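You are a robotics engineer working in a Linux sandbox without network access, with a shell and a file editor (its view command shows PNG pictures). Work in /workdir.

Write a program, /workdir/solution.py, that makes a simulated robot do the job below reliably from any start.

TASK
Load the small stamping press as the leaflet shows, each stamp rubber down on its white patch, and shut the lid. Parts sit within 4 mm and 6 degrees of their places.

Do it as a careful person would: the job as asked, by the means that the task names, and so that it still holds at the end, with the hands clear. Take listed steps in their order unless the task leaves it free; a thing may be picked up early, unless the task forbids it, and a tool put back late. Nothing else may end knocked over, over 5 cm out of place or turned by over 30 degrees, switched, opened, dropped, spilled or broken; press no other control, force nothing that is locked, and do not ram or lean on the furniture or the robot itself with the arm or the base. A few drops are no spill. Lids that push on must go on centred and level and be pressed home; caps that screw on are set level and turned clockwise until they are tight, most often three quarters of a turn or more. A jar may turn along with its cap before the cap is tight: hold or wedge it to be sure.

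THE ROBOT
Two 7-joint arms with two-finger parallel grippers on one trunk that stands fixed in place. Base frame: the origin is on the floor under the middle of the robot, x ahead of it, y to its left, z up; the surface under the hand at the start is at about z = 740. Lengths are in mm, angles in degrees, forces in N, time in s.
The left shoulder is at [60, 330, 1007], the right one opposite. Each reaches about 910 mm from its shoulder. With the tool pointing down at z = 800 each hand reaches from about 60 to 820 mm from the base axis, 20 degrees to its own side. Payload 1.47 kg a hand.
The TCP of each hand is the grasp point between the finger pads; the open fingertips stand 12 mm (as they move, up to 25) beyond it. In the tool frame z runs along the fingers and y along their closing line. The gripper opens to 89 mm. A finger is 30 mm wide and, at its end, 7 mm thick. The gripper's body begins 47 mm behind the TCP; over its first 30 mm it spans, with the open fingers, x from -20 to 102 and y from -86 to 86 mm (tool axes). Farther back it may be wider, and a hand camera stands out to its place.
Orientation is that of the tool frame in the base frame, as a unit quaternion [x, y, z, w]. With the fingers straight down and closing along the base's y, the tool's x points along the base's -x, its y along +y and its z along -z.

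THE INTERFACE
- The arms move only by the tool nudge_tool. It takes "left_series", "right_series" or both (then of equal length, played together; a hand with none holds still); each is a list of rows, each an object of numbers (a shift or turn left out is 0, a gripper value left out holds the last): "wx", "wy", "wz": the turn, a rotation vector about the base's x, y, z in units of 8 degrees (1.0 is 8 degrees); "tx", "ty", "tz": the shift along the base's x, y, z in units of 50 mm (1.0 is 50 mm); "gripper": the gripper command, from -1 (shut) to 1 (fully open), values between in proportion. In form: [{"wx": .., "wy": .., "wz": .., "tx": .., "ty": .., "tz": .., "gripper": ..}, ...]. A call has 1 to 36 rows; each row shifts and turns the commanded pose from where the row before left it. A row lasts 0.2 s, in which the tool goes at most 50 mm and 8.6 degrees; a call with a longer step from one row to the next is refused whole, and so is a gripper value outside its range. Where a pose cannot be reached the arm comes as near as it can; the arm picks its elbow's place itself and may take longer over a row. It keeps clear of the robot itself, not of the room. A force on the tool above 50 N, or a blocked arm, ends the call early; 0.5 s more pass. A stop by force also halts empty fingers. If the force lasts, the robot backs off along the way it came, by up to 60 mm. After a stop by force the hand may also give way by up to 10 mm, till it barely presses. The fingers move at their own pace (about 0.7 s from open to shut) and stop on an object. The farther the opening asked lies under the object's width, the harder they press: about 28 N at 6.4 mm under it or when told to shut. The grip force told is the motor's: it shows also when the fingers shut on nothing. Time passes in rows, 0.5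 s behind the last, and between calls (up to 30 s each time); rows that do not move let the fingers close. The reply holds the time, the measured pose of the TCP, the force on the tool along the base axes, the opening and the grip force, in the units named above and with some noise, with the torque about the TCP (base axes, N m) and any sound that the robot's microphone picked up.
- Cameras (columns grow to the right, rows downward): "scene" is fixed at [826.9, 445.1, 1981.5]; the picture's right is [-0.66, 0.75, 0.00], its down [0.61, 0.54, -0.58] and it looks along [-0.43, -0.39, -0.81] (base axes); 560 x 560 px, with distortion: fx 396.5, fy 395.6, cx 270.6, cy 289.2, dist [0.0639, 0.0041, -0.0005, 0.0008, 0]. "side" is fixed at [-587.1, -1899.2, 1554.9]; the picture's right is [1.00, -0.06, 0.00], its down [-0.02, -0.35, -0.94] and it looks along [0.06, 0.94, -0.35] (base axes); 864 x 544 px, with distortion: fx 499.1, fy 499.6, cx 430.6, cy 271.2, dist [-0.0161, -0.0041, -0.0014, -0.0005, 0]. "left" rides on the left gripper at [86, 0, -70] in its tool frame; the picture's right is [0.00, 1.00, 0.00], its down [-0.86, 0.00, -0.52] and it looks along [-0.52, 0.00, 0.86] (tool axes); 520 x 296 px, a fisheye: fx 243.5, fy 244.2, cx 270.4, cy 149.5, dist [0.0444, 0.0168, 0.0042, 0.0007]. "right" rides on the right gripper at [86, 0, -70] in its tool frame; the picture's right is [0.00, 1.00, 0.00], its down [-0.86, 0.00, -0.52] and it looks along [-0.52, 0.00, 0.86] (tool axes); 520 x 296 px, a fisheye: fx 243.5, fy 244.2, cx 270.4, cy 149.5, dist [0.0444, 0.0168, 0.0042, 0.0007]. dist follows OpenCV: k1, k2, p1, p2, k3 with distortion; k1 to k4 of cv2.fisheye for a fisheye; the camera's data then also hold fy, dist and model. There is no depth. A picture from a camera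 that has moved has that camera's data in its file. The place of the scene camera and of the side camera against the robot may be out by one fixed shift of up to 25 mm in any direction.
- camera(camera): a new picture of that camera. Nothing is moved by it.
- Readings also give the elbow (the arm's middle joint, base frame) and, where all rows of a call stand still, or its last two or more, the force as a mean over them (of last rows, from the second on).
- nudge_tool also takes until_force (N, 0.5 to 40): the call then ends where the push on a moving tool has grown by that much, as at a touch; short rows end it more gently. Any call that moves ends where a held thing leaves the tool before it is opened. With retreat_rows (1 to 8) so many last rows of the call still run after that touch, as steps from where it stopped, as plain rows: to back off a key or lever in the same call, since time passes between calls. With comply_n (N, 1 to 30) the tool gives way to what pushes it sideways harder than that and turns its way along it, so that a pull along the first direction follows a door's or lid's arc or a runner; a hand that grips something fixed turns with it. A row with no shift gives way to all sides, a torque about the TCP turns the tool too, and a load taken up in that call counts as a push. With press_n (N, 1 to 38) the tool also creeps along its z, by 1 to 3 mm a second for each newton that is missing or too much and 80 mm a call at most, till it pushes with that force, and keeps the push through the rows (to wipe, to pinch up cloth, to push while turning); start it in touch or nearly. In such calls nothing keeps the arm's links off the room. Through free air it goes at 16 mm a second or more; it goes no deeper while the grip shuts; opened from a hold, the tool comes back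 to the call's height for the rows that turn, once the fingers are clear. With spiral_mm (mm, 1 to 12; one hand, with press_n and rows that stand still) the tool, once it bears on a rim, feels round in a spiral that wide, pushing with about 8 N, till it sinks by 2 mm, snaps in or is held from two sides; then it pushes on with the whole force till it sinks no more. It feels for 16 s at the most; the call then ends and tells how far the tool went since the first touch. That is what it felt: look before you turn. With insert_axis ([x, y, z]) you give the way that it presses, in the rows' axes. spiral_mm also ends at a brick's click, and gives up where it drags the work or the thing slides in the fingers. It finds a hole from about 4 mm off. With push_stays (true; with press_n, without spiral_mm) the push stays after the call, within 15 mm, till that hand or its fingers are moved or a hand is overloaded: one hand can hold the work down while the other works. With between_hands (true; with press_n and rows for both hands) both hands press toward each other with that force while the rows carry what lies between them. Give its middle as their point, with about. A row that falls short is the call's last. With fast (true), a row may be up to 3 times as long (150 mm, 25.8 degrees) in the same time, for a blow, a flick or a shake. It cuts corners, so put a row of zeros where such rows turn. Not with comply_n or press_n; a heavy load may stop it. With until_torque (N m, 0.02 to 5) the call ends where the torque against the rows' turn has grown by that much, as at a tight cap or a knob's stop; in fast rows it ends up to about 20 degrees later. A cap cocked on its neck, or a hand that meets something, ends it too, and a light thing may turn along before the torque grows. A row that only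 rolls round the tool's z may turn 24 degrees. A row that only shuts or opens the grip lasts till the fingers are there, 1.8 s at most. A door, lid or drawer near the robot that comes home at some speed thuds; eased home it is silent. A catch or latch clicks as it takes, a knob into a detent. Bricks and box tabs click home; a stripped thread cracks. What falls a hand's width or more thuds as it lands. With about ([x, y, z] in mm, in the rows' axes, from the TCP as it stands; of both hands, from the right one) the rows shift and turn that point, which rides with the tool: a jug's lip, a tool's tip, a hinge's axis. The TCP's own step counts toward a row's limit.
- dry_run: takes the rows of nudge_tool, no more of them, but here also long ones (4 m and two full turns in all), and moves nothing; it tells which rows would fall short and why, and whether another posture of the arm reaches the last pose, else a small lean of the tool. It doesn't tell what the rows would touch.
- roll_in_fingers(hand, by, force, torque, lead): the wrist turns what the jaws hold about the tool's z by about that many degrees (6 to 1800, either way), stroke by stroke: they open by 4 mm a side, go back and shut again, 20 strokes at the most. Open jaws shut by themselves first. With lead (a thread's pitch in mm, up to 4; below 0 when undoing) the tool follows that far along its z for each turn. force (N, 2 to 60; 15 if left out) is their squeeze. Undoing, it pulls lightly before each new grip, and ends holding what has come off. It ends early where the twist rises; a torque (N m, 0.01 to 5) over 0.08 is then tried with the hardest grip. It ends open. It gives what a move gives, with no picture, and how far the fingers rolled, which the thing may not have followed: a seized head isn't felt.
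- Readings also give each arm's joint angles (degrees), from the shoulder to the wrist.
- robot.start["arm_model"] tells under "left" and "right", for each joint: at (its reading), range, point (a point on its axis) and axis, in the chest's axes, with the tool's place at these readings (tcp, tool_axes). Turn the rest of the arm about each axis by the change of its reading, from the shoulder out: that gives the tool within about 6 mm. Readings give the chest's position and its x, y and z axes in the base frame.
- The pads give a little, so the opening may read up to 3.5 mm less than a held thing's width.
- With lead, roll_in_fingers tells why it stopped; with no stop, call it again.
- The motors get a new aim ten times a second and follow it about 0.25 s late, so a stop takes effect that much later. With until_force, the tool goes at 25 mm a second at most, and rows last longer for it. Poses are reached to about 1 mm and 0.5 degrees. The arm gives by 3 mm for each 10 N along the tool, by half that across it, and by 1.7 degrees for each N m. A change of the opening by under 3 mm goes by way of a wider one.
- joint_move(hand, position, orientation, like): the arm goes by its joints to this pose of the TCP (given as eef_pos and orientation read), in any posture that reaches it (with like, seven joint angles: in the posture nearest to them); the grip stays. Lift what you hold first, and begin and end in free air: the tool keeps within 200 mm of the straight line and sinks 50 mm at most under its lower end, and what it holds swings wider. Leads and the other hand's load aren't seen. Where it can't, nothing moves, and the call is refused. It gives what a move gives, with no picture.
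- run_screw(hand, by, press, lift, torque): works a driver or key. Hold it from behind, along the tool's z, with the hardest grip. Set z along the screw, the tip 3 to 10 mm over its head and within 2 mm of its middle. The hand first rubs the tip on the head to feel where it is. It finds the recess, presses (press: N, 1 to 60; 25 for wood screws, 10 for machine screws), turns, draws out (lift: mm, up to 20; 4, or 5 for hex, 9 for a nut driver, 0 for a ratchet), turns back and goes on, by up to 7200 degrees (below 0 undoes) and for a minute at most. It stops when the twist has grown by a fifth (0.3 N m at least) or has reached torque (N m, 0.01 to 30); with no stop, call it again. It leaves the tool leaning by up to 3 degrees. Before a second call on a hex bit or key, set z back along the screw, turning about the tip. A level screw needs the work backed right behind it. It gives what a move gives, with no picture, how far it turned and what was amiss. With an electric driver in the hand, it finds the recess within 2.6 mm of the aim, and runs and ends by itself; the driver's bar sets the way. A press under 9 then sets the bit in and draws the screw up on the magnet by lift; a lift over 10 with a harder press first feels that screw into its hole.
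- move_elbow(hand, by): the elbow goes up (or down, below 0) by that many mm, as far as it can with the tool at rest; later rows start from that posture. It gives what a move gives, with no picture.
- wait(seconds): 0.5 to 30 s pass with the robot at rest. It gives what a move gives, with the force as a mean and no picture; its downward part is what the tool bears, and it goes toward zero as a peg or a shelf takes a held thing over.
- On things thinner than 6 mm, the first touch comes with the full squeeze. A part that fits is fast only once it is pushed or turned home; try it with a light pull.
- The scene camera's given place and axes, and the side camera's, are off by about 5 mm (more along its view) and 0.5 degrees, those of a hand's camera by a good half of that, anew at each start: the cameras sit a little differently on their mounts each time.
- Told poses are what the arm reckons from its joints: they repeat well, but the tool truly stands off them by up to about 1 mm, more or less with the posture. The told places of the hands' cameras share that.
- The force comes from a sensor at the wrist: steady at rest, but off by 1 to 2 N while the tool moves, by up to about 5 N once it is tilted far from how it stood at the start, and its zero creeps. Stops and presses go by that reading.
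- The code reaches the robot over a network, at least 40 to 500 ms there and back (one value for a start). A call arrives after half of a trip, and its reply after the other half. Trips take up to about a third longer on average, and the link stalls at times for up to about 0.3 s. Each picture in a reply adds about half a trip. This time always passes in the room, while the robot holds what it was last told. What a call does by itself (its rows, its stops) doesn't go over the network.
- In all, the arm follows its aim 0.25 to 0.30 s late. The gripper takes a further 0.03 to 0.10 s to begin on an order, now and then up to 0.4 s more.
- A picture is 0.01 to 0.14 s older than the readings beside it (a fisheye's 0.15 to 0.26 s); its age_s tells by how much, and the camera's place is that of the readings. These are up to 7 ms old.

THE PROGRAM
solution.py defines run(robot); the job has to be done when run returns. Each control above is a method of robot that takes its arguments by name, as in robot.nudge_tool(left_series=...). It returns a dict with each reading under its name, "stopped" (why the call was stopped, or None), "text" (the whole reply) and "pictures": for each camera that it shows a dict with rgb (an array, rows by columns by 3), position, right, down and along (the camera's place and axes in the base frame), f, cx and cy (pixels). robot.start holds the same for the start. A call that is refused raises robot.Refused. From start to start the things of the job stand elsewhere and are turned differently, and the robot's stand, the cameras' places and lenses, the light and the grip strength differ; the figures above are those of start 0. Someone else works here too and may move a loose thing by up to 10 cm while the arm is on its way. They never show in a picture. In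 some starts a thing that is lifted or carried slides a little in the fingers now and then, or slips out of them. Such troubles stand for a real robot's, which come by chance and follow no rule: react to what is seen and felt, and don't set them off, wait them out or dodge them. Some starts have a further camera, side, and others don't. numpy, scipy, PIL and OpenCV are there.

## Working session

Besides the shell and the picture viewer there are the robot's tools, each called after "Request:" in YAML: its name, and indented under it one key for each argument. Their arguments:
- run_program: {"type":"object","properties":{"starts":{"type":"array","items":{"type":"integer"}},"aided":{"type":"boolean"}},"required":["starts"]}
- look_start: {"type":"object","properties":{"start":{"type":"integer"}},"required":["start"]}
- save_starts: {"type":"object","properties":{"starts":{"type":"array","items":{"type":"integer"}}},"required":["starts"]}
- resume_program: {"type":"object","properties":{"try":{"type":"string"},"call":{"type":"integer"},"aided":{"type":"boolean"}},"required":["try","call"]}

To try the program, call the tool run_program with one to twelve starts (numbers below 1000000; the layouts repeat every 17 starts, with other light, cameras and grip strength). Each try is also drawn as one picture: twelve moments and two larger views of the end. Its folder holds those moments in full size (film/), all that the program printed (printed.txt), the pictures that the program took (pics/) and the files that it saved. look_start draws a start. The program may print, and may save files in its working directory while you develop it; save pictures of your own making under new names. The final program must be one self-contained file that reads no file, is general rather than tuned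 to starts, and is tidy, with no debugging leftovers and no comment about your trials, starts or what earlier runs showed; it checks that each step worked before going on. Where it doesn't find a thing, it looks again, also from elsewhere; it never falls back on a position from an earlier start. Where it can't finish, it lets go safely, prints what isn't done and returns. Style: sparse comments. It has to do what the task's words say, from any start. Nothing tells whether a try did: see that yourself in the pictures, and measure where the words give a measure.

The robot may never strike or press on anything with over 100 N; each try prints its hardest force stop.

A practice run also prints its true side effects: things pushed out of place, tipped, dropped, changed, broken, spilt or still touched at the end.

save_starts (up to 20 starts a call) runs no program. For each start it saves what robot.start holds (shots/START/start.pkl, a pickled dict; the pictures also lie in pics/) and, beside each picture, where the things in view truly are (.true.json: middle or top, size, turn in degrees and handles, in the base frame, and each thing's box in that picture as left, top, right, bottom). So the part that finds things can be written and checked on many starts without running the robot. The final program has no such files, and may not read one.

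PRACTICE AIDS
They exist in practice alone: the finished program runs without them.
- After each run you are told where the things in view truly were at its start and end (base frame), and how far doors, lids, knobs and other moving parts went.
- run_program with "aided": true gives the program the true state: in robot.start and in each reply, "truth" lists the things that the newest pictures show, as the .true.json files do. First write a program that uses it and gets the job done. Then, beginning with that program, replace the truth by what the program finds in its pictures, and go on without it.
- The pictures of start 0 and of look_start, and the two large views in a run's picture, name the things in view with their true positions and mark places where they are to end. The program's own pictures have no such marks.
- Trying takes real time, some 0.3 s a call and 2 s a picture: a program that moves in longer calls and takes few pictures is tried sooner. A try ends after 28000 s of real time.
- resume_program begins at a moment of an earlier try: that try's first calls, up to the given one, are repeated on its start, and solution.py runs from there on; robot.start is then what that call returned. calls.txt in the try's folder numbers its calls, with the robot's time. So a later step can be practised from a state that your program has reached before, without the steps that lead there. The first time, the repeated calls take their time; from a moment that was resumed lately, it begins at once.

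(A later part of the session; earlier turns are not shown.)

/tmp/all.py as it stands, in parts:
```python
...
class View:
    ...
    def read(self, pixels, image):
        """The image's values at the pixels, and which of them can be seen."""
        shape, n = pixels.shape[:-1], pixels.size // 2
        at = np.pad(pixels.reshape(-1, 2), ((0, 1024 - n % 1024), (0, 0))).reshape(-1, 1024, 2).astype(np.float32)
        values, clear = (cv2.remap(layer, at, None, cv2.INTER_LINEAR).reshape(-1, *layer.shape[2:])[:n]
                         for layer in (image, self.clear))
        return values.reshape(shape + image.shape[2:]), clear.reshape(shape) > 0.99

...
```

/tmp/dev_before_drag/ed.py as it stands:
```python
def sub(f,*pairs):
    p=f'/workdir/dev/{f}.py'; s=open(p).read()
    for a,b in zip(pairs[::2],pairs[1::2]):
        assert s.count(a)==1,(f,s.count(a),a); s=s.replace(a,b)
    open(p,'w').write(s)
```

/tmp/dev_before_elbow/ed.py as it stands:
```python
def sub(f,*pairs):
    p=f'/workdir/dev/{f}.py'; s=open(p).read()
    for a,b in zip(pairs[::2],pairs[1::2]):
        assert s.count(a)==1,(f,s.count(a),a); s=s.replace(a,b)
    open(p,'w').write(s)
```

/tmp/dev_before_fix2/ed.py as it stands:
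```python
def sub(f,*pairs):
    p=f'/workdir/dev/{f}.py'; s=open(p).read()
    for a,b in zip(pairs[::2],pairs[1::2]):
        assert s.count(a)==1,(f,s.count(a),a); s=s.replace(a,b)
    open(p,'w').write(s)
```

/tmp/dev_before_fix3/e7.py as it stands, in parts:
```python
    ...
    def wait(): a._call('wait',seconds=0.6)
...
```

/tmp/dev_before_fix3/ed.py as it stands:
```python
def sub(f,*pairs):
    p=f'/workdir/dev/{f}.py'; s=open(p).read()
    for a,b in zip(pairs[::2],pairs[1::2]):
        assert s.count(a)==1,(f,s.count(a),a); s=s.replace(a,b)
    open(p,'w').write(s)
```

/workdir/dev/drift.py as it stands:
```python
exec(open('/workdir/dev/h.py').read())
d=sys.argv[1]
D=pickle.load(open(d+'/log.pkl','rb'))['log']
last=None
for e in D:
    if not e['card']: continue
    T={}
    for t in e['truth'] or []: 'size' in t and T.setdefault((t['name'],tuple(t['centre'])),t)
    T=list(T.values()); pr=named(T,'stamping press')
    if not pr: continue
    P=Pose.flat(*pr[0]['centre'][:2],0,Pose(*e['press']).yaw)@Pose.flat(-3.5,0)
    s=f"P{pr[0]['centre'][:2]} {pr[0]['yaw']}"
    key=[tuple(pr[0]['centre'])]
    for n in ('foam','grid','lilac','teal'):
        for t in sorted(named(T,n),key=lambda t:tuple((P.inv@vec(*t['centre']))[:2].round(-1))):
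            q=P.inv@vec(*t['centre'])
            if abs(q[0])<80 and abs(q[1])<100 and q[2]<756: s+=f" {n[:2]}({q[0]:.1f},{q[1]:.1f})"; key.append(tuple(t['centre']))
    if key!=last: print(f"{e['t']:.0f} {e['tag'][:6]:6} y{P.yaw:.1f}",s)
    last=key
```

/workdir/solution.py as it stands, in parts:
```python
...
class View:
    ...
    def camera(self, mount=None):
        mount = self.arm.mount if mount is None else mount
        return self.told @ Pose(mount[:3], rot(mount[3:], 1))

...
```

```bash
cd /workdir; awk '$1>416 && $1<=600' runs/072_start278/trace.txt | cut -c1-250; awk '$1>1035' runs/072_start278/trace.txt | cut -c1-150 | head -120
```

```text
418 inspect a magnet [698.8 100.1 743.2] -74 [-0. -0.  1.] 1.0  r o88.8
429 refit a magnet 1.0 1.4 -0.56  l o20.8
438 down 1.4 12 21 0.00  l o20.8
440 held  l o11.9 |teal m hand[-1.  -0.2 24.9] y0 t0 |press  [  31.1 -356.2  873. ] y-180 t0
446 track False 0.96 0.50 -0.51  l o11.9
446 hover True  l o11.9 |teal m hand[-0.4  0.1 24.2] y0 t0
452 landed [ 0.1 -0.2 -0.2]  l o11.9
454 slid up [-0.7 -0.2  0.4] [ 0.1 -0.4 -0.6]  l o11.9
455 put [-0.6 -0.4  0.3] [-0.2 -0.2  1.1]  l o11.9 |teal m hand[-0.1 -0.1 25. ] y0 t0 |lilac  hand[27.  86.8 28. ] y0 t0
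455 release a magnet 0  l o11.9
460 track False 0.99 0.35 0.07  l o16.7
460 refit a magnet 0.89 0.62 0.42  l o16.7
460 sits a magnet 1.1 0.44 0.00 -0.44  |teal m [-45.1  69.7 753. ] y0 t0
468 inspect a magnet [618.7 320.9 750.1] -139 [0. 0. 1.] 1.0  l o16.7
472 refit a magnet 1.0 0.91 -0.01  l o20.8
480 down 2.3 12 21 0.00  l o20.8
482 held  l o11.9
488 track False 0.98 0.53 -0.07  l o11.9
488 hover True  l o11.9 |teal m hand[ 1.2  0.1 24.6] y1 t0
499 landed [ 0.4 -0.3  0.4]  l o11.9
501 slid up [-1.5 -0.5  0.6] [-0.9 -0.4  0. ]  l o11.9
503 put [-1.5 -0.6  0.3] [-1.4  0.3  3.8]  l o11.9 |small  [  3.5   0.  749. ] y0 t0 |teal m hand[ 0.3 -0.4 25. ] y1 t1 |teal m hand[-54.7   0.2  24.8] y1 t0 |lilac  hand[-26.9  87.   28.2] y1 t0 |magnet hand[-9.4 68.4 29.2] y1 t0 |thick  hand[-10.5 
503 release a magnet 0  l o11.9
508 track False 0.99 1.6 -0.22  l o16.7
508 refit a magnet 1.0 1.8 -0.45  l o16.7
508 sits a magnet 0.99 0.23 0.00 -0.17 
515 inspect a magnet [581.3 486.9 742.4] -69 [0. 0. 1.] 1.0  l o16.7
523 refit a magnet 0.94 1.1 0.04  l o21.3
529 down 2.2 12 21 0.00  l o21.3
531 held  l o11.9
539 track False 0.96 0.26 0.12  l o11.9
539 hover True  l o11.9 |teal m hand[-0.7 -0.8 25.3] y0 t1
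549 landed [ 0.5 -0.3  0.3]  l o11.9
550 slid up [-0.8  0.9  1.2] [ 0.3 -0.5 -0.5]  l o11.9
551 put [-0.5  0.9  1. ] [ 0.  -0.5  1.2]  l o11.9 |small  [  3.5  -0.  749. ] y0 t0 |teal m hand[-42.7  38.4  25.8] y-89 t0 |teal m hand[-0.8 -0.7 25.7] y-0 t1 |teal m hand[-42.9  94.4  25.8] y-89 t0 |lilac  hand[45.7 65.3 28.6] y-89 t0 |magnet hand
551 release a magnet 0  l o11.9
557 track False 0.97 2.7 0.02  l o17.3
557 refit a magnet 1.0 0.24 -0.26  l o17.3
557 sits a magnet 4.3 0.28 0.00 -3.6 
566 track False 0.94 1.0 -0.08  l o17.3
566 inspect a magnet [519.1  40.4 752.5] 1 [0. 0. 1.] 1.0  l o17.3
566 sits a magnet 4.4 0.19 -0.82 -3.4 
573 track False 0.94 0.25 0.00  l o17.3
573 inspect a magnet [519.2  40.2 752.6] 1 [0. 0. 1.] 1.0  l o17.3
578 track False 0.95 0.57 -0.18  l o21.3
578 refit a magnet 0.91 0.27 -0.17  l o21.3
585 down 2.2 12 21.0 0.00  l o20.8
587 held  l o11.9 |teal m hand[ 42.1 -93.6  26.3] y-89 t0 |magnet hand[-29.  -48.3  30.5] y-89 t0
590 landed [ 0.7 -0.5  0. ]  l o11.9
592 slid up [-0.1  0.2  0.2] [ 0.8  1.6 -0.3]  l o11.9
592 put [-0.3  0.1  0.2] [0.2 2.6 1.5]  l o11.9 |teal m hand[ 0.   0.2 26.3] y0 t0
592 release a magnet 0  l o11.9
598 track False 0.90 0.47 0.28  l o17.3
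598 refit a magnet 1.0 0.04 0.04  l o17.3
598 sits a magnet 1.3 0.24 0.00 -0.63 
1040 track False 0.98 0.52 -0.02  l o17.3
1040 inspect a magnet [479.3 -54.9 752.6] -88 [ 0. -0.  1.] 1.0  l o17.3
1040 sits a magnet 3.3 0.07 -0.73 -1.4 
1046 track False 0.98 0.39 -0.01  l o17.3
1046 inspect a magnet [479.1 -54.5 752.6] -88 [ 0. -0.  1.] 1.0  l o17.3
1051 track False 0.97 0.23 0.01  l o21.3
1051 refit a magnet 1.0 0.56 0.24  l o21.3
1057 down 2.1 12 21.0 0.00  l o20.8
1060 held  l o11.9 |daisy  hand[ 5.7 47.1 25.3] y0 t180
1063 hover True  l o11.9 |small  [  3.5   0.  749. ] y0 t0 |daisy  hand[ 6.4 49.2 53.6] y1 t180 |butter hand[56.  35.  53.4] y-14 t180 |star r hand[59
1074 landed [ 1.  -0.4  1.2]  l o11.9
1076 slid up [-0.7 -0.1  1.6] [ 0.7 -0.5  0. ]  l o11.9
1077 put [-0.5 -0.3  1.5] [ 0.4 -0.5  1.9]  l o11.9 |leaf r hand[ -3.9 107.   25.4] y20 t180 |teal m hand[57.1  1.7 26.1] y0 t0 |teal m hand[ 94.4 133
1077 release a magnet 0  l o11.9
1082 track False 0.81 4.4 0.59  l o17.3
1082 refit a magnet 1.0 0.46 -0.21  l o17.3
1082 sits a magnet 6.5 0.80 0.00 -4.0 
1088 track False 0.82 0.54 -0.07  l o17.3
1088 inspect a magnet [479.8 -54.4 752.5] -89 [ 0. -0.  1.] 1.0  l o17.3
1088 sits a magnet 7.2 0.84 -0.84 -4.2 
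1094 track False 0.83 0.18 0.04  l o17.3
1094 inspect a magnet [479.8 -54.3 752.9] -89 [ 0. -0.  1.] 1.0  l o17.3
1099 track False 0.80 0.33 0.04  l o21.3
1099 refit a magnet 0.89 1.5 0.13  l o21.3
1106 down 2.0 12 21.0 0.00  l o21.3
1108 held  l o11.9 |daisy  hand[ 7.8 50.6 25.5] y1 t180 |star r hand[59.9 85.9 25.4] y1 t180 |leaf r hand[ -5.7 108.3  25.6] y21 t180 |heart  hand[ 29
1110 landed [ 1.  -0.5  0.4]  l o11.9
1112 slid up [-0.1 -0.7  0. ] [ 0.1 -0.2  0.1]  l o11.9
1113 put [-0.  -0.5  0. ] [-0.6 -1.5  1.7]  l o11.9 |star r hand[58.6 81.6 25.1] y-0 t180 |teal m hand[ 90.7 129.9  26. ] y90 t0 |teal m hand[92.2 41.
1113 release a magnet 0  l o11.9
1118 track False 0.81 0.22 -0.02  l o16.7
1118 refit a magnet 1.0 0.72 -0.50  l o16.7
1118 sits a magnet 2.7 0.48 0.00 -0.52  |heart  [-15.7 -34.4 754. ] y-180 t180 |greeti [-13.2 -76.5 754. ] y-180 t180
1124 track False 0.79 0.47 0.01  l o17.3
1124 inspect a magnet [483.4 -53.3 752.4] -88 [ 0. -0.  1.] 1.0  l o17.3
1124 sits a magnet 3.8 0.61 -0.94 -0.76 
1130 track False 0.78 0.15 -0.03  l o17.3
1130 inspect a magnet [483.3 -53.5 752.4] -88 [ 0. -0.  1.] 1.0  l o17.3
1135 track False 0.80 0.27 0.04  l o21.3
1135 refit a magnet 0.89 1.1 0.38  l o21.3
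1144 down 2.5 12 21.0 0.00  l o20.8
1146 held  l o11.9
1150 hover True  l o11.9 |small  [  3.5   0.  749. ] y0 t0 |daisy  hand[ 5.2 45.4 53.4] y-0 t180 |butter hand[54.8 31.4 53.5] y-14 t180 |leaf r hand[ 
1159 landed [ 0.9 -0.5  0.5]  l o11.9
1161 slid up [-0.9  1.   1.1] [-0.6 -0.5  0.1]  l o11.9
1162 put [-0.8  0.2  1.1] [-1.1 -0.2  1.7]  l o11.9 |daisy  hand[ 4.  46.7 25.1] y1 t180 |butter hand[53.6 32.6 25.1] y-14 t180 |teal m hand[53.  -2.4
1162 release a magnet 0  l o11.9
1167 track False 0.79 1.4 0.05  l o16.7
1167 refit a magnet 1.0 0.60 -0.21  l o16.7
1167 sits a magnet 2.1 0.26 0.00 -0.32 
1174 track False 0.92 0.80 -0.11  l o88.8
1174 refit a magnet 1.0 2.1 -0.50  l o88.8
1174 sits a magnet 4.4 0.32 -0.00 -2.0 
1182 track False 0.82 0.39 0.11  l o88.8
1182 inspect a magnet [478.8   1.2 752. ] -88 [ 0. -0.  1.] 1.0  l o88.8
1182 sits a magnet 4.8 0.44 -1.3 -2.5 
1182 refit a magnet 1.0 2.3 -0.56  l o88.8
1182 sits a magnet 2.3 0.67 -0.00 -1.8 
1182 refit a magnet 1.0 2.2 -0.29  l o88.8
1182 sits a magnet 3.6 0.41 -0.00 0.19 
1189 track False 0.87 0.63 -0.28  l o88.8
1189 inspect a magnet [610.1  42.7 753.1] 2 [-0.  0.  1.] 1.0  l o88.8
1189 sits a magnet 3.5 0.11 -0.24 0.02 
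1189 refit the star stamp 1.0 0.10 0.33  l o88.8
1189 sits the star stamp 1.3 0.45 0.00 0 
1189 refit the butterfly stamp 1.0 0.63 0.71  l o88.8
1189 sits the butterfly stamp 1.4 1.9 0.00 0 
1189 refit the daisy stamp 0.96 1.0 0.39  l o88.8
1189 sits the daisy stamp 1.8 0.45 0.00 0 
1189 refit the greeting stamp 0.96 0.51 -0.48  l o88.8
1189 sits the greeting stamp 1.2 0.40 0.00 0 
1189 refit the leaf stamp 0.97 1.1 -0.15  l o88.8
1189 sits the leaf stamp 1.1 0.35 0.59 0 
1189 refit the heart stamp 0.96 0.49 0.20  l o88.8
1189 sits the heart stamp 1.2 0.74 0.00 0 
1189 refit a magnet 1.0 1.8 0.24  l o88.8
1189 sits a magnet 1.2 0.06 0.00 0.70 
1198 track False 0.92 0.62 0.01  l o88.8
1198 inspect a magnet [478.9   1.7 752.8] -88 [0. 0. 1.] 1.0  l o88.8
1204 track False 0.87 0.33 0.10  l o48.9
1204 refit a magnet 1.0 0.19 -0.91  l o48.9
1211 down 1.2 40 49.0 2.0  l o48.9
1213 held  l o40.0 |teal m hand[ 3.2 52.6 24.2] y-89 t0
1217 hover True  l o40.0 |daisy  hand[44.4 48.1 52.3] y89 t180 |butter hand[31.2 -0.4 52.7] y77 t180 |star r hand[80.4 -3.5 52.7] y90 t180 |leaf r han
1227 landed [ 0.7 -0.6  0.9]  l o40.0
1228 slid up [-0.3 -0.3  0.5] [ 0.3 -0.4 -0.3]  l o40.0
1229 put [-0.1 -0.5  0.3] [ 0.3 -0.2  1.8]  l o40.0 |daisy  hand[45.  47.8 22.6] y90 t180 |butter hand[31.9 -0.8 22.9] y77 t180 |leaf r hand[102.5  62
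1229 release a magnet 0  l o40.0
1235 track False 0.88 1.7 -0.52  l o44.8
1235 refit a magnet 1.0 0.27 -0.51  l o44.8
1235 sits a magnet 2.4 0.10 0.00 0.83 
1242 track False 0.92 0.40 -0.23  l o44.8
1242 inspect a magnet [481.3   3.7 753.2] -88 [ 0. -0.  1.] 1.0  l o44.8
1242 sits a magnet 2.3 0.74 -0.10 1.0 
1250 track False 0.81 0.32 0.01  l o44.8
1250 inspect a magnet [610.1  43.8 752.6] 2 [-0.  0.  1.] 1.0  l o44.8
1258 track False 0.82 0.81 -0.32  l o20.8
1258 refit a magnet 1.0 0.56 0.07  l o20.8
1265 down 2.2 12 21.0 0.00  l o20.8
1267 held  l o11.9 |leaf r hand[ 26.4 -96.8  25.7] y-69 t180
1270 landed [ 0.4 -0.2  0.5]  l o11.9
1272 slid up [-0.4  0.1  0.4] [ 0.8 -0.6 -0.1]  l o11.9
1273 put [-0.1  0.1  0.3] [ 0.5 -0.3  2. ]  l o11.9 |daisy  hand[ 85.6 -85.   25.5] y-90 t180 |leaf r hand[ 28.8 -96.9  25.6] y-68 t180 |heart  hand[ 
1273 release a magnet 0  l o11.9
1278 track False 0.84 0.43 -0.17  l o17.3
1278 refit a magnet 1.0 0.21 -0.30  l o17.3
1278 sits a magnet 2.1 0.13 0.00 -0.49  |teal m [ 46.3 -62.5 753. ] y-91 t0
1286 track False 0.73 0.72 0.14  l o17.3
1286 inspect a magnet [612.7  42.6 752.5] 1 [-0.  0.  1.] 1.0  l o17.3
1286 sits a magnet 1.1 0.21 -0.77 -0.02 
1292 track False 0.90 0.38 0.10  l o88.8
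1292 refit a magnet 1.0 0.58 0.88  l o88.8
1292 sits a magnet 1.8 0.30 -0.00 -1.5 
1292 refit the star stamp 1.0 0.19 0.43  l o88.8
1292 sits the star stamp 1.3 0.88 0.00 0 
1292 refit the butterfly stamp 1.0 0.78 0.99  l o88.8
1292 sits the butterfly stamp 2.0 2.9 0.00 0 
1292 refit the daisy stamp 0.98 0.17 -0.34  l o88.8
1292 sits the daisy stamp 1.7 0.10 0.00 0 
1292 refit the greeting stamp 0.92 0.54 1.0  l o88.8
```

```bash
cd /workdir; cat > dev/magstat.py <<'E'
import glob,re,sys
for run in sys.argv[1:]:
    n=0; jumps=[]; starts=0
    for f in sorted(glob.glob(f'/workdir/runs/{run}_start*/trace.txt')):
        L=open(f).read().split('\n'); starts+=1
        for i,l in enumerate(L):
            if 'release a magnet' in l and i+1<len(L) and ' track ' in L[i+1] and ('sits' in ''.join(L[i+2:i+4])):
                n+=1; j=float(L[i+1].split()[4])
                put=[x for x in L[i-3:i] if ' put ' in x or 'landed' in x]
                if j>1.4: jumps.append((f.split('start')[1][:-10],l.split()[0],j,[re.sub(r'  [lr] o.*','',x) for x in put]))
    print(run,starts,'placements',n,'jumps',len(jumps))
    for j in jumps: print('   ',j)
E
python3 dev/magstat.py 066 067 068 069 070 071 072
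```

```text
066 1 placements 0 jumps 0
067 1 placements 0 jumps 0
068 1 placements 0 jumps 0
069 4 placements 19 jumps 0
070 12 placements 47 jumps 1
    ('252', '686', 1.9, ['683 landed [0.2 0.3 0.5]', '686 put [-0.1  0.9  1.6] [-0.2  1.1 -0.4]'])
071 12 placements 50 jumps 0
072 12 placements 54 jumps 6
    ('270', '647', 2.3, ['644 landed [-1.  -0.1  0. ]', '647 put [0.6 0.2 0. ] [-1.2 -0.2  1.1]'])
    ('276', '511', 2.6, ['507 landed [ 0.4 -0.7  0.5]', '511 put [-0.1 -1.  -0.6] [-1.7 -2.5  2.2]'])
    ('278', '503', 1.6, ['499 landed [ 0.4 -0.3  0.4]', '503 put [-1.5 -0.6  0.3] [-1.4  0.3  3.8]'])
    ('278', '551', 2.7, ['549 landed [ 0.5 -0.3  0.3]', '551 put [-0.5  0.9  1. ] [ 0.  -0.5  1.2]'])
    ('278', '1077', 4.4, ['1074 landed [ 1.  -0.4  1.2]', '1077 put [-0.5 -0.3  1.5] [ 0.4 -0.5  1.9]'])
    ('278', '1229', 1.7, ['1227 landed [ 0.7 -0.6  0.9]', '1229 put [-0.1 -0.5  0.3] [ 0.3 -0.2  1.8]'])
```

```bash
cd /workdir; cat dev/r0.py mk.sh final.sh; awk -F'[ :]+' '{print}' runs/072_start278/calls.txt | awk '{ if (NR>1) print }' | grep -n "" | sed -n 1,3p | cut -c1-200; grep -E "t ?=? ?5(3[5-9]|4[0-9]|5[0-7])" runs/072_start278/calls.txt | cut -c1-200 | head -40
```

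```text
def resumed(robot,d):
    st=pickle.load(open('/workdir/shots/0/start.pkl','rb')); st.update(robot.start); st.pop('pictures',None); robot.start=st
    b=Bench(robot); B[0]=b; log=[e for e in pickle.load(open(f'/workdir/runs/{d}/log.pkl','rb'))['log'] if e['t']<=st['t']+.1]
    V=[]
    for e in log:
        a=getattr(b,e['side']); a.mount,a.gain=e['extra']; v=View(e['pic'],a,Pose(*e['tool']),e['opening']); V.append(v)
    b.overview=V[2:7]; b.room.update(wall=find_wall(V[:2]),leaflet=find_leaflet(V[:7]),tray=None)
    b.set_press(Pose(*log[-1]['press'])); b.card=log[-1]['card'] and Pose(*log[-1]['card'])
    return b
cd /workdir; cat dev/p1.py dev/p2a.py dev/p2.py dev/p2c.py dev/p2d.py dev/p2e.py dev/p3*.py "$@" > solution.py; python3 -m pyflakes solution.py 2>/dev/null | head; python3 -c "import ast;ast.parse(open('solution.py').read())"
cd /workdir; cat dev/p1.py dev/p2a.py dev/p2.py dev/p2c.py dev/p2d.py dev/p2e.py dev/p3*.py | grep -v '^ *TRACE(' > solution.py; python3 -c "import ast;ast.parse(open('solution.py').read())"; wc -l solution.py
1:2 0.4 s camera
2:3 4.4 s joint_move
3:4 6.7 s joint_move
```

```bash
cd /workdir; awk '$2>527 && $2<560' runs/072_start278/calls.txt; echo; awk '$2>630 && $2<655' runs/072_start270/calls.txt;  awk '$1>480 && $1<=520' runs/072_start276/trace.txt | cut -c1-250;  python3 dev/drift.py runs/072_start276
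```

```text
282 529.1 s nudge_tool
283 530.0 s nudge_tool
284 531.3 s nudge_tool
285 532.6 s nudge_tool
286 537.5 s nudge_tool
287 538.7 s wait
288 538.8 s camera
289 540.2 s nudge_tool
290 541.1 s nudge_tool
291 542.1 s nudge_tool
292 543.0 s nudge_tool
293 544.7 s nudge_tool
294 546.8 s nudge_tool
295 548.7 s nudge_tool
296 550.4 s nudge_tool
297 551.3 s nudge_tool
298 552.8 s nudge_tool
299 554.4 s nudge_tool
300 555.5 s nudge_tool
301 556.6 s wait
302 556.7 s camera

318 632.0 s nudge_tool
319 633.3 s wait
320 633.7 s camera
321 636.6 s nudge_tool
322 637.7 s nudge_tool
323 639.5 s nudge_tool
324 642.3 s nudge_tool
325 644.4 s nudge_tool
326 646.3 s nudge_tool
327 647.4 s nudge_tool
328 648.7 s nudge_tool
329 650.4 s nudge_tool
330 651.6 s nudge_tool
331 652.9 s wait
332 653.3 s camera
489 down 0.18 12 21 1.2  l o21.1
491 held  l o12.1 |teal m hand[-6.9  0.7 26.1] y0 t0
499 track False 0.95 0.47 -0.25  l o12.1
499 hover True  l o12.1 |teal m hand[-6.6 -0.1 25.7] y0 t1
507 landed [ 0.4 -0.7  0.5]  l o12.1
509 slid up [-0.3 -1.1 -0.5] [-0.6 -2.2  0.2]  l o12.1
511 put [-0.1 -1.  -0.6] [-1.7 -2.5  2.2]  l o12.1 |teal m hand[-6.9 -0.4 26.3] y-0 t0
511 release a magnet 0  l o12.1
516 track False 0.90 2.6 0.10  l o16.8
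516 refit a magnet 1.0 1.8 -0.06  l o16.8
516 sits a magnet 2.1 0.16 0.00 -1.4  |teal m [-42.1  69.6 753. ] y-180 t0 |lilac  [-15.3 -18.5 750. ] y0 t0 |magnet [  1.3   0.3 749. ] y0 t0
405 close_ y160.3 P[579.0, -95.0] 160.0 fo(-0.6,-0.4) gr(-0.6,-0.4) li(-17.9,-17.2)
516 fill   y160.0 P[579.0, -95.0] 160.0 fo(-0.6,-0.4) gr(1.3,0.3) li(-15.3,-18.5) te(-42.0,69.6)
556 fill   y160.1 P[579.0, -95.0] 160.0 fo(-0.6,-0.4) gr(-0.0,0.9) li(-14.7,-17.2) te(-43.3,70.3) te(13.4,69.5)
601 fill   y160.0 P[579.0, -95.0] 160.0 fo(-0.6,-0.4) gr(-0.0,0.9) li(-15.6,-17.6) te(-43.3,70.3) te(13.4,69.5) te(47.3,28.7)
644 fill   y160.2 P[579.0, -95.0] 160.0 fo(-0.6,-0.4) gr(-0.0,0.9) li(-15.7,-17.5) te(-42.2,70.7) te(13.5,69.5) te(47.4,-62.8) te(47.8,27.6)
674 close_ y160.3 P[579.0, -95.0] 160.0 fo(-0.6,-0.4) gr(0.0,0.9) li(-17.6,-18.2) te(-43.0,70.5) te(13.7,69.5) te(47.3,-62.9) te(47.5,28.5)
751 fill   y160.3 P[579.0, -95.0] 160.0 fo(-0.6,-0.4) gr(0.0,0.9) li(-17.6,-18.2) te(-43.0,70.4) te(14.9,72.1) te(47.3,-62.9) te(47.5,28.5)
1030 look_o y160.1 P[579.0, -95.0] 160.0 fo(-0.6,-0.4) gr(0.9,1.2) li(-17.9,-17.3) te(-43.2,70.3) te(14.7,72.1) te(48.4,-62.5) te(47.4,28.6)
1040 look_o y160.1 P[578.0, -95.0] 160.0 fo(-1.5,-0.8) gr(-0.0,0.9) li(-18.8,-17.6) te(-44.1,70.0) te(13.4,72.7) te(47.4,-62.8) te(46.5,28.3)
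1049 close_ y160.1 P[578.0, -95.0] 160.0 fo(-0.6,-0.4) gr(-0.0,0.9) li(-18.8,-17.6) te(-44.4,70.9) te(13.4,72.7) te(47.4,-62.8) te(46.5,28.3)
1052 close_ y160.1 P[578.0, -95.0] 160.0 fo(-0.6,-0.4) gr(-0.0,0.9) li(-17.9,-17.3) te(-43.5,71.3) te(13.4,72.7) te(47.4,-62.8) te(47.4,28.6)
1058 close_ y160.1 P[578.0, -95.0] 160.0 fo(-0.6,-0.4) gr(-0.0,0.9) li(-17.9,-17.3) te(-43.5,71.3) te(13.4,72.7) te(47.1,-61.9) te(47.4,28.6)
1064 close_ y160.1 P[578.0, -95.0] 160.0 fo(-0.6,-0.4) gr(-0.0,0.9) li(-17.9,-17.3) te(-43.5,71.3) te(14.3,73.0) te(47.1,-61.9) te(47.4,28.6)
1066 close_ y160.1 P[578.0, -96.0] 160.0 fo(-0.3,-1.4) gr(0.3,-0.1) li(-17.6,-18.2) te(-43.2,70.3) te(14.7,72.1) te(47.4,-62.8) te(47.7,27.7)
1086 close_ y160.1 P[578.0, -96.0] 160.0 fo(-0.6,-0.4) gr(0.3,-0.1) li(-17.6,-18.2) te(-43.2,70.3) te(14.7,72.1) te(47.4,-62.8) te(47.4,28.6)
1122 look_o y160.1 P[578.0, -95.0] 160.0 fo(-0.6,-0.4) gr(-0.0,0.9) li(-17.9,-17.3) te(-43.5,71.3) te(14.3,73.0) te(47.1,-61.9) te(47.4,28.6)
1399 fill   y160.8 P[579.0, -94.0] 160.0 fo(-0.3,-1.3) gr(-0.6,-0.4) li(-16.8,-17.7) te(-43.0,69.6) te(11.7,70.6) te(46.1,-64.6) te(47.1,26.9)
1465 look_o y161.1 P[579.0, -93.0] 161.0 fo(-0.6,-0.4) gr(-0.6,-0.4) li(-16.9,-17.6) te(-43.9,70.4) te(11.8,71.5) te(46.4,-63.5) te(46.9,27.6)
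```

```bash
cd /workdir; awk '$1>640 && $1<=755' runs/072_start276/trace.txt | cut -c1-200 | grep -v "refit"; awk '$1>1000 && $1<=1130' runs/072_start276/trace.txt | cut -c1-160 | grep -v "refit"
cat > dev/x_mag.py <<'E'

def show(tag,r):
    T={}
    for t in r.get('truth') or []: 'size' in t and T.setdefault((t['name'],tuple(t['centre'])),t)
    s=''
    for t in T.values():
        if any(n in t['name'] for n in ('press','foam','grid','lilac','teal')) and abs(t['centre'][1])<130 and t['centre'][0]<660: s+=f" {t['name'][:2]}{[round(c) for c in t['centre']]}t{t['tilt']}"
    print(tag,f"{r['t']:.1f}",r['left_eef_pos'],r['left_ft_force'],s.replace(', ',','))
def run(robot):
    r=robot.start; show('start',r)
    for i in range(4):
        r=robot.wait(seconds=1.0); robot.camera(camera='scene'); r.update(truth=robot.camera(camera='scene')['truth']); show('wait',r)
E
cp solution.py /tmp/sol_072.py; echo "" > /tmp/e.py; cat dev/x_mag.py > solution.py
```

```text
644 track False 0.93 0.34 -0.07  l o17.2
644 sits a magnet 1.4 0.28 0.00 -0.16 
650 track False 0.89 0.59 -0.01  l o88.9
650 sits a magnet 1.9 0.28 0.00 -1.4 
650 sits a magnet 0.86 0.22 0.00 0.08 
650 sits a magnet 1.6 1.0 0.00 0.16 
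650 sits a magnet 0.68 0.19 0.00 0.34 
653 track False 0.96 2.2 0.16  l o88.9
653 card [-15.6 -18.1  -0. ] 0.10  r o88.9
666 slide [-8.4 -1.1 -0. ] [-1.6  0.9  4.1]  l o49.9
670 track False 0.93 0.16 0.03  l o88.9
670 card [-17.7 -18.2  -0. ] 0.02  r o88.9 |lilac  [-17.5 -18.3 750. ] y0 t0
677 inspect the star stamp [745.1 134.5 752.2] -90 [0. 0. 1.] 1.0  l o88.9
691 down -1.2 29 38 1.2  l o37.4
692 held  l o28.9 |star r hand[-5.1 -1.2 23.8] y73 t179 |greeti hand[-99.8 -80.1  -0.8] y69 t180
698 track False 0.93 0.29 -0.01  l o28.9
698 hover True  l o28.9 |star r hand[-4.7 -0.8 24.1] y73 t179
705 landed [ 0.  -0.2  0.4]  l o28.9
705 put [ 0.1 -0.  -1.3] [ 0.  -0.2  0.4]  l o28.9 |star r hand[-4.8 -0.5 24.8] y73 t179
705 release the star stamp 0  l o28.9
709 track False 0.90 0.32 -0.07  l o33.5
709 sits the star stamp 0.40 0.47 0.00 0 
718 inspect the butterfly stamp [744.9 198.6 752.7] -90 [0. 0. 1.] 1.0  l o33.5
730 down -1.6 26 35 1.0  l o34.7
732 held  l o26.1 |butter hand[ 9.2 -0.6 22.4] y-1 t179
738 track False 0.93 0.11 0.06  l o26.1
738 hover True  l o26.1 |butter hand[ 7.9 -0.4 22.3] y-0 t180
746 landed [0.2 0.6 0.5]  l o26.1
746 put [ 0.4  0.4 -1.1] [0.2 0.6 0.5]  l o26.1 |butter hand[ 8.5  0.2 22.5] y-0 t180
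746 release the butterfly stamp 0  l o26.1
751 track False 0.93 0.41 -0.01  l o30.8
751 sits the butterfly stamp 1.00 0.63 0.00 0  |teal m [ 14.5  72.1 753. ] y-180 t0
1005 track False 0.00 0.00 0.00  r o62.0
1005 track False 0.00 0.00 0.00  r o62.0
1012 tab 1 15 [-0.6  0.   0.1]  r o62.0
1027 swing 45.0 None [0.4 0.6 0.7]  r o48.0 |daisy  [-38.9  22.9 754. ] y-180 t180 |teal m [ 48.5 -62.4 753. ] y91 t0 |magnet [  0.9   1.2 749. ] y1 t0
1030 around [309.9   1.7] [('e lea', 0.56, 644.0, -82.0), ('e lea', 0.9, 680.0, 272.0), ('e hea', 0.96, 680.0, 224.0)]  l o88.9
1040 around [354.9 -14.8] [('e lea', 0.56, 644.0, -82.0), ('e lea', 0.9, 680.0, 272.0), ('e hea', 0.96, 680.0, 224.0), ('e gre', 0.58, 257.0, -90.0), ('e gre', 
1052 inspect the greeting stamp None  l o88.9
1058 inspect the greeting stamp None  l o88.9
1066 inspect the greeting stamp None  l o88.9
1074 inspect the greeting stamp None  l o88.9
1080 inspect the greeting stamp None  l o88.9
1088 inspect the greeting stamp None  l o88.9
1113 swing 178.0 None [-0.6 -0.6 -0.5]  r o48.0 |small  [  3.5  -0.  749. ] y0 t0 |daisy  [-40.2  23.5 754. ] y-180 t180 |butter [ 11.3  36.9 754. ] y165 t180 |
1122 track False 0.99 1.0 0.32  r o88.9
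1122 tab 0.00 1.0 0.00  r o88.9
1122 tab 178.0 0.00 0.00  r o88.9
1126 track False 0.91 0.64 0.08  r o88.9
1126 tab 0.00 1.0 0.00  r o88.9
1126 tab 178.0 0.00 0.00  r o88.9
```

```bash
cd /workdir; cat > dev/x_mag.py <<'E'
def show(robot,tag,r):
    T={}
    for t in robot.camera(camera='scene').get('truth') or []: 'size' in t and T.setdefault((t['name'],tuple(t['centre'])),t)
    s=''
    for t in T.values():
        if any(n in t['name'] for n in ('press','foam','grid','lilac','teal')) and abs(t['centre'][1])<130 and t['centre'][0]<660: s+=f" {t['name'][:2]}{[round(c) for c in t['centre']]}"+(f"t{t['tilt']}" if t['tilt'] else '')
    print(tag,f"{r['left_eef_pos']}{r['left_ft_force']}{s}".replace(', ',','))
def run(robot):
    r=robot.start; show(robot,'s',r)
    for i in range(10):
        r=robot.nudge_tool(left_series=[dict(tz=-(0.5 if i>1 else 1)/50)]); show(robot,'d',r)
    for i in range(4):
        r=robot.nudge_tool(left_series=[dict(ty=-0.75/50)]); show(robot,'y',r)
    for i in range(3):
        r=robot.nudge_tool(left_series=[dict(tz=-0.8/50)]); show(robot,'b',r)
E
cp dev/x_mag.py solution.py
```

```text
(no output)
```

Request:
resume_program:
  try: "072_start278"
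  call: 293
  aided: true

```text
start 278: the program ran to its end; ended at 564 s after 35 calls; force stops 0; side effects: wp magnet2 is still touched; picture: runs/073_start278/film.png
truly, at the start (base frame, mm): small stamping press middle [550.0, -2.0, 749.0], turned 92.0 degrees; daisy rubber stamp middle [745.0, 412.0, 752.0], turned 90.0 degrees; butterfly rubber stamp middle [745.0, 348.0, 752.0], turned 90.0 degrees; star rubber stamp middle [746.0, 284.0, 752.0], turned 90.0 degrees; leaf rubber stamp middle [678.0, 420.0, 752.0], turned 90.0 degrees; heart rubber stamp middle [677.0, 372.0, 752.0], turned 90.0 degrees; greeting rubber stamp middle [678.0, 298.0, 752.0], turned 90.0 degrees; teal magnet middle [619.0, 321.0, 752.0], turned -139.0 degrees; teal magnet middle [681.0, 517.0, 744.0], turned -50.0 degrees; teal magnet middle [581.0, 487.0, 744.0], turned 111.0 degrees; teal magnet middle [699.0, 100.0, 744.0], turned 105.0 degrees; lilac card panel middle [611.0, -245.0, 803.0], turned -67.0 degrees; magnetic grid sheet middle [627.0, -282.0, 820.0], turned -67.0 degrees; thick foam pad middle [642.0, -319.0, 820.0], turned 113.0 degrees; small press lid middle [544.0, 188.0, 760.0], turned to 178.0 degrees (shut 0.0, open 178.0); sheet holder middle [627.0, -282.0, 756.0], turned -67.0 degrees
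truly, at the end (base frame, mm): small stamping press middle [549.0, -2.0, 749.0], turned 92.0 degrees; daisy rubber stamp middle [745.0, 412.0, 752.0], turned 90.0 degrees; butterfly rubber stamp middle [745.0, 348.0, 752.0], turned 90.0 degrees; star rubber stamp middle [746.0, 284.0, 752.0], turned 90.0 degrees; leaf rubber stamp middle [678.0, 420.0, 752.0], turned 90.0 degrees; heart rubber stamp middle [677.0, 372.0, 752.0], turned 90.0 degrees; greeting rubber stamp middle [678.0, 298.0, 752.0], turned 90.0 degrees; teal magnet middle [480.0, 3.0, 753.0], turned -88.0 degrees; teal magnet middle [681.0, 517.0, 744.0], turned -50.0 degrees; teal magnet middle [520.0, 39.0, 753.0], turned -179.0 degrees; teal magnet middle [481.0, -52.0, 753.0], turned 92.0 degrees; lilac card panel middle [567.0, -23.0, 750.0], turned 92.0 degrees; magnetic grid sheet middle [548.0, -6.0, 749.0], turned 91.0 degrees; thick foam pad middle [549.0, -6.0, 746.0], turned 92.0 degrees; small press lid middle [543.0, 188.0, 760.0], turned to 178.0 degrees (shut 0.0, open 178.0); sheet holder middle [627.0, -282.0, 756.0], turned -67.0 degrees
truly, parts that move: small press lid turns from 0 (shut) to 178 (open) degrees: 178 at the start, 178 to 178 on the way, 178 at the end
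,43,758]t1 te[481,-52,753] li[567,-22,750] ma[548,-5,749] th[549,-6,746]
d [520.2,42.4,782.0][0.3,-0.3,-0.5] sm[548,-2,749] te[479,3,753] te[519,43,757]t1 te[481,-52,753] li[567,-22,750] ma[548,-5,749] th[549,-6,746]
d [520.2,42.3,780.9][0.2,-0.2,-0.6] sm[548,-2,749] te[479,3,753] te[519,43,756]t1 te[481,-52,753] li[567,-22,750] ma[548,-5,749] th[549,-6,746]
d [520.2,42.3,781.0][0.0,-0.4,-0.3] sm[548,-2,749] te[479,3,753] te[519,43,756]t1 te[481,-52,753] li[567,-22,750] ma[548,-5,749] th[549,-6,746]
d [520.3,42.3,780.1][0.3,-0.7,-0.4] sm[549,-2,749] te[480,4,753] te[519,43,755]t1 te[481,-52,753] li[567,-22,750] ma[548,-5,749] th[549,-6,746]
d [520.2,42.3,780.0][0.6,-0.6,-0.5] sm[549,-2,749] te[480,4,753] te[519,43,755]t1 te[481,-52,753] li[567,-22,750] ma[548,-5,749] th[549,-6,746]
d [520.2,42.4,778.9][0.3,-0.3,-0.7] sm[549,-2,749] te[480,4,753] te[519,43,754]t1 te[481,-52,753] li[567,-22,750] ma[548,-5,749] th[549,-6,746]
d [520.2,42.4,779.0][0.4,-0.4,-0.7] sm[549,-2,749] te[480,4,753] te[519,43,754]t1 te[481,-52,753] li[567,-22,750] ma[548,-5,749] th[549,-6,746]
d [520.4,42.3,778.5][0.9,-0.1,0.9] sm[549,-2,749] te[480,4,753] te[519,43,753]t1 te[481,-52,753] li[567,-22,750] ma[548,-5,749] th[549,-6,746]
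d [520.2,42.4,778.5][1.0,-0.4,1.2] sm[549,-2,749] te[480,4,753] te[519,43,753]t1 te[481,-52,753] li[567,-22,750] ma[548,-5,749] th[549,-6,746]
d [520.3,42.4,778.4][0.4,0.3,2.1] sm[549,-2,749] te[480,4,753] te[519,43,753]t1 te[481,-52,753] li[567,-22,750] ma[548,-5,749] th[549,-6,746]
y [520.3,42.0,778.4][0.5,0.6,2.1] sm[549,-2,749] te[480,4,753] te[519,42,753]t1 te[481,-52,753] li[567,-22,750] ma[548,-5,749] th[549,-6,746]
y [520.8,40.8,778.5][0.0,0.6,2.1] sm[549,-2,749] te[480,4,753] te[520,41,753]t1 te[481,-52,753] li[567,-22,750] ma[548,-5,749] th[549,-6,746]
y [521.0,40.0,778.4][0.3,0.6,2.1] sm[549,-2,749] te[480,4,753] te[520,40,753]t1 te[481,-52,753] li[567,-22,750] ma[548,-6,749] th[549,-6,746]
y [520.6,39.3,778.6][0.3,0.8,2.3] sm[549,-2,749] te[480,3,753] te[520,40,753]t1 te[481,-52,753] li[567,-22,750] ma[548,-6,749] th[549,-6,746]
b [520.7,38.9,778.5][-0.4,0.3,4.0] sm[549,-2,749] te[480,3,753] te[520,39,753]t1 te[481,-52,753] li[567,-22,750] ma[548,-6,749] th[549,-6,746]
b [521.1,38.8,778.2][0.1,0.5,5.1] sm[549,-2,749] te[480,3,753] te[520,39,753] te[481,-52,753] li[567,-23,750] ma[548,-6,748] th[549,-6,746]
b [521.1,38.7,778.2][0.3,0.2,4.9] sm[549,-2,749] te[480,3,753] te[520,39,753] te[481,-52,753] li[567,-23,750] ma[548,-6,749] th[549,-6,746]
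```

```bash
cd /workdir; cat > dev/x_mag.py <<'E'
def show(robot,tag,r):
    T={}
    for t in robot.camera(camera='scene').get('truth') or []: 'size' in t and T.setdefault((t['name'],tuple(t['centre'])),t)
    s=''
    for t in T.values():
        if any(n in t['name'] for n in ('press','foam','grid','lilac','teal')) and abs(t['centre'][1])<130 and t['centre'][0]<660: s+=f" {t['name'][:2]}{[round(c) for c in t['centre']]}"+(f"t{t['tilt']}" if t['tilt'] else '')
    print(tag,f"{r['left_eef_pos']}{r['left_ft_force']}{s}".replace(', ',','),(r.get('stopped') or '')[:30])
def run(robot):
    r=robot.start; show(robot,'s',r); print(r['text'][:600])
E
cp dev/x_mag.py solution.py
```

```text
(no output)
```

Request:
resume_program:
  try: "072_start278"
  call: 294
  aided: true

```text
start 278: the program ran to its end; ended at 547 s after 1 calls; force stops 0; side effects: wp magnet2 is still touched; picture: runs/074_start278/film.png
truly, at the start (base frame, mm): small stamping press middle [550.0, -2.0, 749.0], turned 92.0 degrees; daisy rubber stamp middle [745.0, 412.0, 752.0], turned 90.0 degrees; butterfly rubber stamp middle [745.0, 348.0, 752.0], turned 90.0 degrees; star rubber stamp middle [746.0, 284.0, 752.0], turned 90.0 degrees; leaf rubber stamp middle [678.0, 420.0, 752.0], turned 90.0 degrees; heart rubber stamp middle [677.0, 372.0, 752.0], turned 90.0 degrees; greeting rubber stamp middle [678.0, 298.0, 752.0], turned 90.0 degrees; teal magnet middle [619.0, 321.0, 752.0], turned -139.0 degrees; teal magnet middle [681.0, 517.0, 744.0], turned -50.0 degrees; teal magnet middle [581.0, 487.0, 744.0], turned 111.0 degrees; teal magnet middle [699.0, 100.0, 744.0], turned 105.0 degrees; lilac card panel middle [611.0, -245.0, 803.0], turned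 -67.0 degrees; magnetic grid sheet middle [627.0, -282.0, 820.0], turned -67.0 degrees; thick foam pad middle [642.0, -319.0, 820.0], turned 113.0 degrees; small press lid middle [544.0, 188.0, 760.0], turned to 178.0 degrees (shut 0.0, open 178.0); sheet holder middle [627.0, -282.0, 756.0], turned -67.0 degrees
truly, at the end (base frame, mm): small stamping press middle [550.0, -3.0, 749.0], turned 92.0 degrees; daisy rubber stamp middle [745.0, 412.0, 752.0], turned 90.0 degrees; butterfly rubber stamp middle [745.0, 348.0, 752.0], turned 90.0 degrees; star rubber stamp middle [746.0, 284.0, 752.0], turned 90.0 degrees; leaf rubber stamp middle [678.0, 420.0, 752.0], turned 90.0 degrees; heart rubber stamp middle [677.0, 372.0, 752.0], turned 90.0 degrees; greeting rubber stamp middle [678.0, 298.0, 752.0], turned 90.0 degrees; teal magnet middle [478.0, 1.0, 753.0], turned -88.0 degrees; teal magnet middle [681.0, 517.0, 744.0], turned -50.0 degrees; teal magnet middle [519.0, 43.0, 754.0], turned -179.0 degrees; teal magnet middle [479.0, -55.0, 753.0], turned 92.0 degrees; lilac card panel middle [567.0, -24.0, 750.0], turned 92.0 degrees; magnetic grid sheet middle [549.0, -8.0, 749.0], turned 92.0 degrees; thick foam pad middle [550.0, -7.0, 746.0], turned 92.0 degrees; small press lid middle [544.0, 186.0, 760.0], turned to 178.0 degrees (shut 0.0, open 178.0); stamp board middle [660.0, 350.0, 744.0], turned -90.0 degrees
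truly, parts that move: small press lid turns from 0 (shut) to 178 (open) degrees: 178 at the start, 178 to 178 on the way, 178 at the end
s [519.9,42.5,779.3][-0.1,-0.1,-0.7] sm[550,-3,749] te[478,1,753] te[519,43,754]t1 te[479,-55,753] li[567,-24,750] ma[549,-8,749] th[550,-7,746] stopped in row 7 (left hand): 
t: 546.8
left_eef_pos: [519.9, 42.5, 779.3]
left_orientation: [1.0, 0.011, -0.002, -0.001]
left_ft_force: [-0.1, -0.1, -0.7]
left_torque: [0.03, -0.02, 0.0]
left_opening: 11.9
left_gripper_force: 28.1
left_joint angles: [29.7, 28.9, 2.4, 111.0, -1.8, 40.4, 34.5]
left_elbow: [222.0, 235.1, 1238.0]
right_eef_pos: [259.8, -390.1, 1080.0]
right_orientation: [1.0, 0.0, -0.001, 0.0]
right_ft_force: [-0.2, 0.1, -0.4]
right_torque: [-0.02, -0.02, -0.01]
right_opening: 88.8
right_gripper_force: 0.0
right_joint angles: [-15.7, -53.2, -0.5, 139.0, -0.5, 94.2, -16.0]
right_elbow: [-135.8, -276.0, 1225.0]
```

Request:
resume_program:
  try: "072_start278"
  call: 295
  aided: true

```text
start 278: the program ran to its end; ended at 549 s after 1 calls; force stops 0; side effects: wp magnet2 is still touched; picture: runs/075_start278/film.png
truly, at the start (base frame, mm): small stamping press middle [550.0, -2.0, 749.0], turned 92.0 degrees; daisy rubber stamp middle [745.0, 412.0, 752.0], turned 90.0 degrees; butterfly rubber stamp middle [745.0, 348.0, 752.0], turned 90.0 degrees; star rubber stamp middle [746.0, 284.0, 752.0], turned 90.0 degrees; leaf rubber stamp middle [678.0, 420.0, 752.0], turned 90.0 degrees; heart rubber stamp middle [677.0, 372.0, 752.0], turned 90.0 degrees; greeting rubber stamp middle [678.0, 298.0, 752.0], turned 90.0 degrees; teal magnet middle [619.0, 321.0, 752.0], turned -139.0 degrees; teal magnet middle [681.0, 517.0, 744.0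], turned -50.0 degrees; teal magnet middle [581.0, 487.0, 744.0], turned 111.0 degrees; teal magnet middle [699.0, 100.0, 744.0], turned 105.0 degrees; lilac card panel middle [611.0, -245.0, 803.0], turned -67.0 degrees; magnetic grid sheet middle [627.0, -282.0, 820.0], turned -67.0 degrees; thick foam pad middle [642.0, -319.0, 820.0], turned 113.0 degrees; small press lid middle [544.0, 188.0, 760.0], turned to 178.0 degrees (shut 0.0, open 178.0); sheet holder middle [627.0, -282.0, 756.0], turned -67.0 degrees
truly, at the end (base frame, mm): small stamping press middle [550.0, -3.0, 749.0], turned 92.0 degrees; daisy rubber stamp middle [745.0, 412.0, 752.0], turned 90.0 degrees; butterfly rubber stamp middle [745.0, 348.0, 752.0], turned 90.0 degrees; star rubber stamp middle [746.0, 284.0, 752.0], turned 90.0 degrees; leaf rubber stamp middle [678.0, 420.0, 752.0], turned 90.0 degrees; heart rubber stamp middle [677.0, 372.0, 752.0], turned 90.0 degrees; greeting rubber stamp middle [678.0, 298.0, 752.0], turned 90.0 degrees; teal magnet middle [478.0, 1.0, 753.0], turned -88.0 degrees; teal magnet middle [681.0, 517.0, 744.0], turned -50.0 degrees; teal magnet middle [520.0, 43.0, 753.0], turned -179.0 degrees; teal magnet middle [479.0, -55.0, 753.0], turned 92.0 degrees; lilac card panel middle [567.0, -24.0, 750.0], turned 92.0 degrees; magnetic grid sheet middle [549.0, -8.0, 749.0], turned 92.0 degrees; thick foam pad middle [550.0, -7.0, 746.0], turned 92.0 degrees; small press lid middle [544.0, 186.0, 760.0], turned to 178.0 degrees (shut 0.0, open 178.0); stamp board middle [660.0, 350.0, 744.0], turned -90.0 degrees
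truly, parts that move: small press lid turns from 0 (shut) to 178 (open) degrees: 178 at the start, 178 to 178 on the way, 178 at the end
s [520.7,42.1,778.7][0.5,-0.3,0.3] sm[550,-3,749] te[478,1,753] te[520,43,753]t1 te[479,-55,753] li[567,-24,750] ma[549,-8,749] th[550,-7,746] stopped in row 6 (left hand): 
t: 548.7
left_eef_pos: [520.7, 42.1, 778.7]
left_orientation: [1.0, 0.011, -0.001, 0.0]
left_ft_force: [0.5, -0.3, 0.3]
left_torque: [0.03, 0.05, -0.01]
left_opening: 11.9
left_gripper_force: 28.1
left_joint angles: [29.7, 29.0, 2.4, 110.9, -1.8, 40.2, 34.5]
left_elbow: [222.0, 235.1, 1238.0]
right_eef_pos: [259.8, -390.1, 1080.0]
right_orientation: [1.0, 0.0, -0.001, 0.0]
right_ft_force: [-0.1, 0.0, -0.5]
right_torque: [-0.02, -0.02, -0.01]
right_opening: 88.8
right_gripper_force: 0.0
right_joint angles: [-15.7, -53.2, -0.6, 139.0, -0.5, 94.2, -16.0]
right_elbow: [-135.8, -276.0, 1225.0]
left
```

Request:
resume_program:
  try: "072_start278"
  call: 296
  aided: true

```text
start 278: the program ran to its end; ended at 551 s after 1 calls; force stops 0; side effects: wp magnet2 is still touched; picture: runs/076_start278/film.png
truly, at the start (base frame, mm): small stamping press middle [550.0, -2.0, 749.0], turned 92.0 degrees; daisy rubber stamp middle [745.0, 412.0, 752.0], turned 90.0 degrees; butterfly rubber stamp middle [745.0, 348.0, 752.0], turned 90.0 degrees; star rubber stamp middle [746.0, 284.0, 752.0], turned 90.0 degrees; leaf rubber stamp middle [678.0, 420.0, 752.0], turned 90.0 degrees; heart rubber stamp middle [677.0, 372.0, 752.0], turned 90.0 degrees; greeting rubber stamp middle [678.0, 298.0, 752.0], turned 90.0 degrees; teal magnet middle [619.0, 321.0, 752.0], turned -139.0 degrees; teal magnet middle [681.0, 517.0, 744.0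], turned -50.0 degrees; teal magnet middle [581.0, 487.0, 744.0], turned 111.0 degrees; teal magnet middle [699.0, 100.0, 744.0], turned 105.0 degrees; lilac card panel middle [611.0, -245.0, 803.0], turned -67.0 degrees; magnetic grid sheet middle [627.0, -282.0, 820.0], turned -67.0 degrees; thick foam pad middle [642.0, -319.0, 820.0], turned 113.0 degrees; small press lid middle [544.0, 188.0, 760.0], turned to 178.0 degrees (shut 0.0, open 178.0); sheet holder middle [627.0, -282.0, 756.0], turned -67.0 degrees
truly, at the end (base frame, mm): small stamping press middle [550.0, -3.0, 749.0], turned 92.0 degrees; daisy rubber stamp middle [745.0, 412.0, 752.0], turned 90.0 degrees; butterfly rubber stamp middle [745.0, 348.0, 752.0], turned 90.0 degrees; star rubber stamp middle [746.0, 284.0, 752.0], turned 90.0 degrees; leaf rubber stamp middle [678.0, 420.0, 752.0], turned 90.0 degrees; heart rubber stamp middle [677.0, 372.0, 752.0], turned 90.0 degrees; greeting rubber stamp middle [678.0, 298.0, 752.0], turned 90.0 degrees; teal magnet middle [478.0, 1.0, 753.0], turned -88.0 degrees; teal magnet middle [681.0, 517.0, 744.0], turned -50.0 degrees; teal magnet middle [519.0, 41.0, 753.0], turned -179.0 degrees; teal magnet middle [479.0, -55.0, 753.0], turned 92.0 degrees; lilac card panel middle [567.0, -24.0, 750.0], turned 92.0 degrees; magnetic grid sheet middle [549.0, -8.0, 749.0], turned 92.0 degrees; thick foam pad middle [550.0, -7.0, 746.0], turned 92.0 degrees; small press lid middle [544.0, 186.0, 760.0], turned to 178.0 degrees (shut 0.0, open 178.0); sheet holder middle [627.0, -282.0, 756.0], turned -67.0 degrees
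truly, parts that move: small press lid turns from 0 (shut) to 178 (open) degrees: 178 at the start, 178 to 178 on the way, 178 at the end
s [519.6,40.2,778.8][0.3,-0.5,-0.5] sm[550,-3,749] te[478,1,753] te[519,41,753]t1 te[479,-55,753] li[567,-24,750] ma[549,-8,749] th[550,-7,746] 
t: 550.4
left_eef_pos: [519.6, 40.2, 778.8]
left_orientation: [1.0, 0.011, -0.001, 0.0]
left_ft_force: [0.3, -0.5, -0.5]
left_torque: [0.07, 0.04, 0.0]
left_opening: 11.9
left_gripper_force: 28.1
left_joint angles: [29.9, 29.0, 2.5, 110.9, -1.8, 40.3, 34.7]
left_elbow: [222.0, 234.1, 1238.0]
right_eef_pos: [259.8, -390.1, 1080.0]
right_orientation: [1.0, 0.0, -0.001, 0.0]
right_ft_force: [0.0, 0.2, -0.4]
right_torque: [-0.04, -0.01, -0.01]
right_opening: 88.8
right_gripper_force: 0.0
right_joint angles: [-15.7, -53.2, -0.6, 139.0, -0.5, 94.2, -16.0]
right_elbow: [-135.8, -276.0, 1225.0]
left j
```

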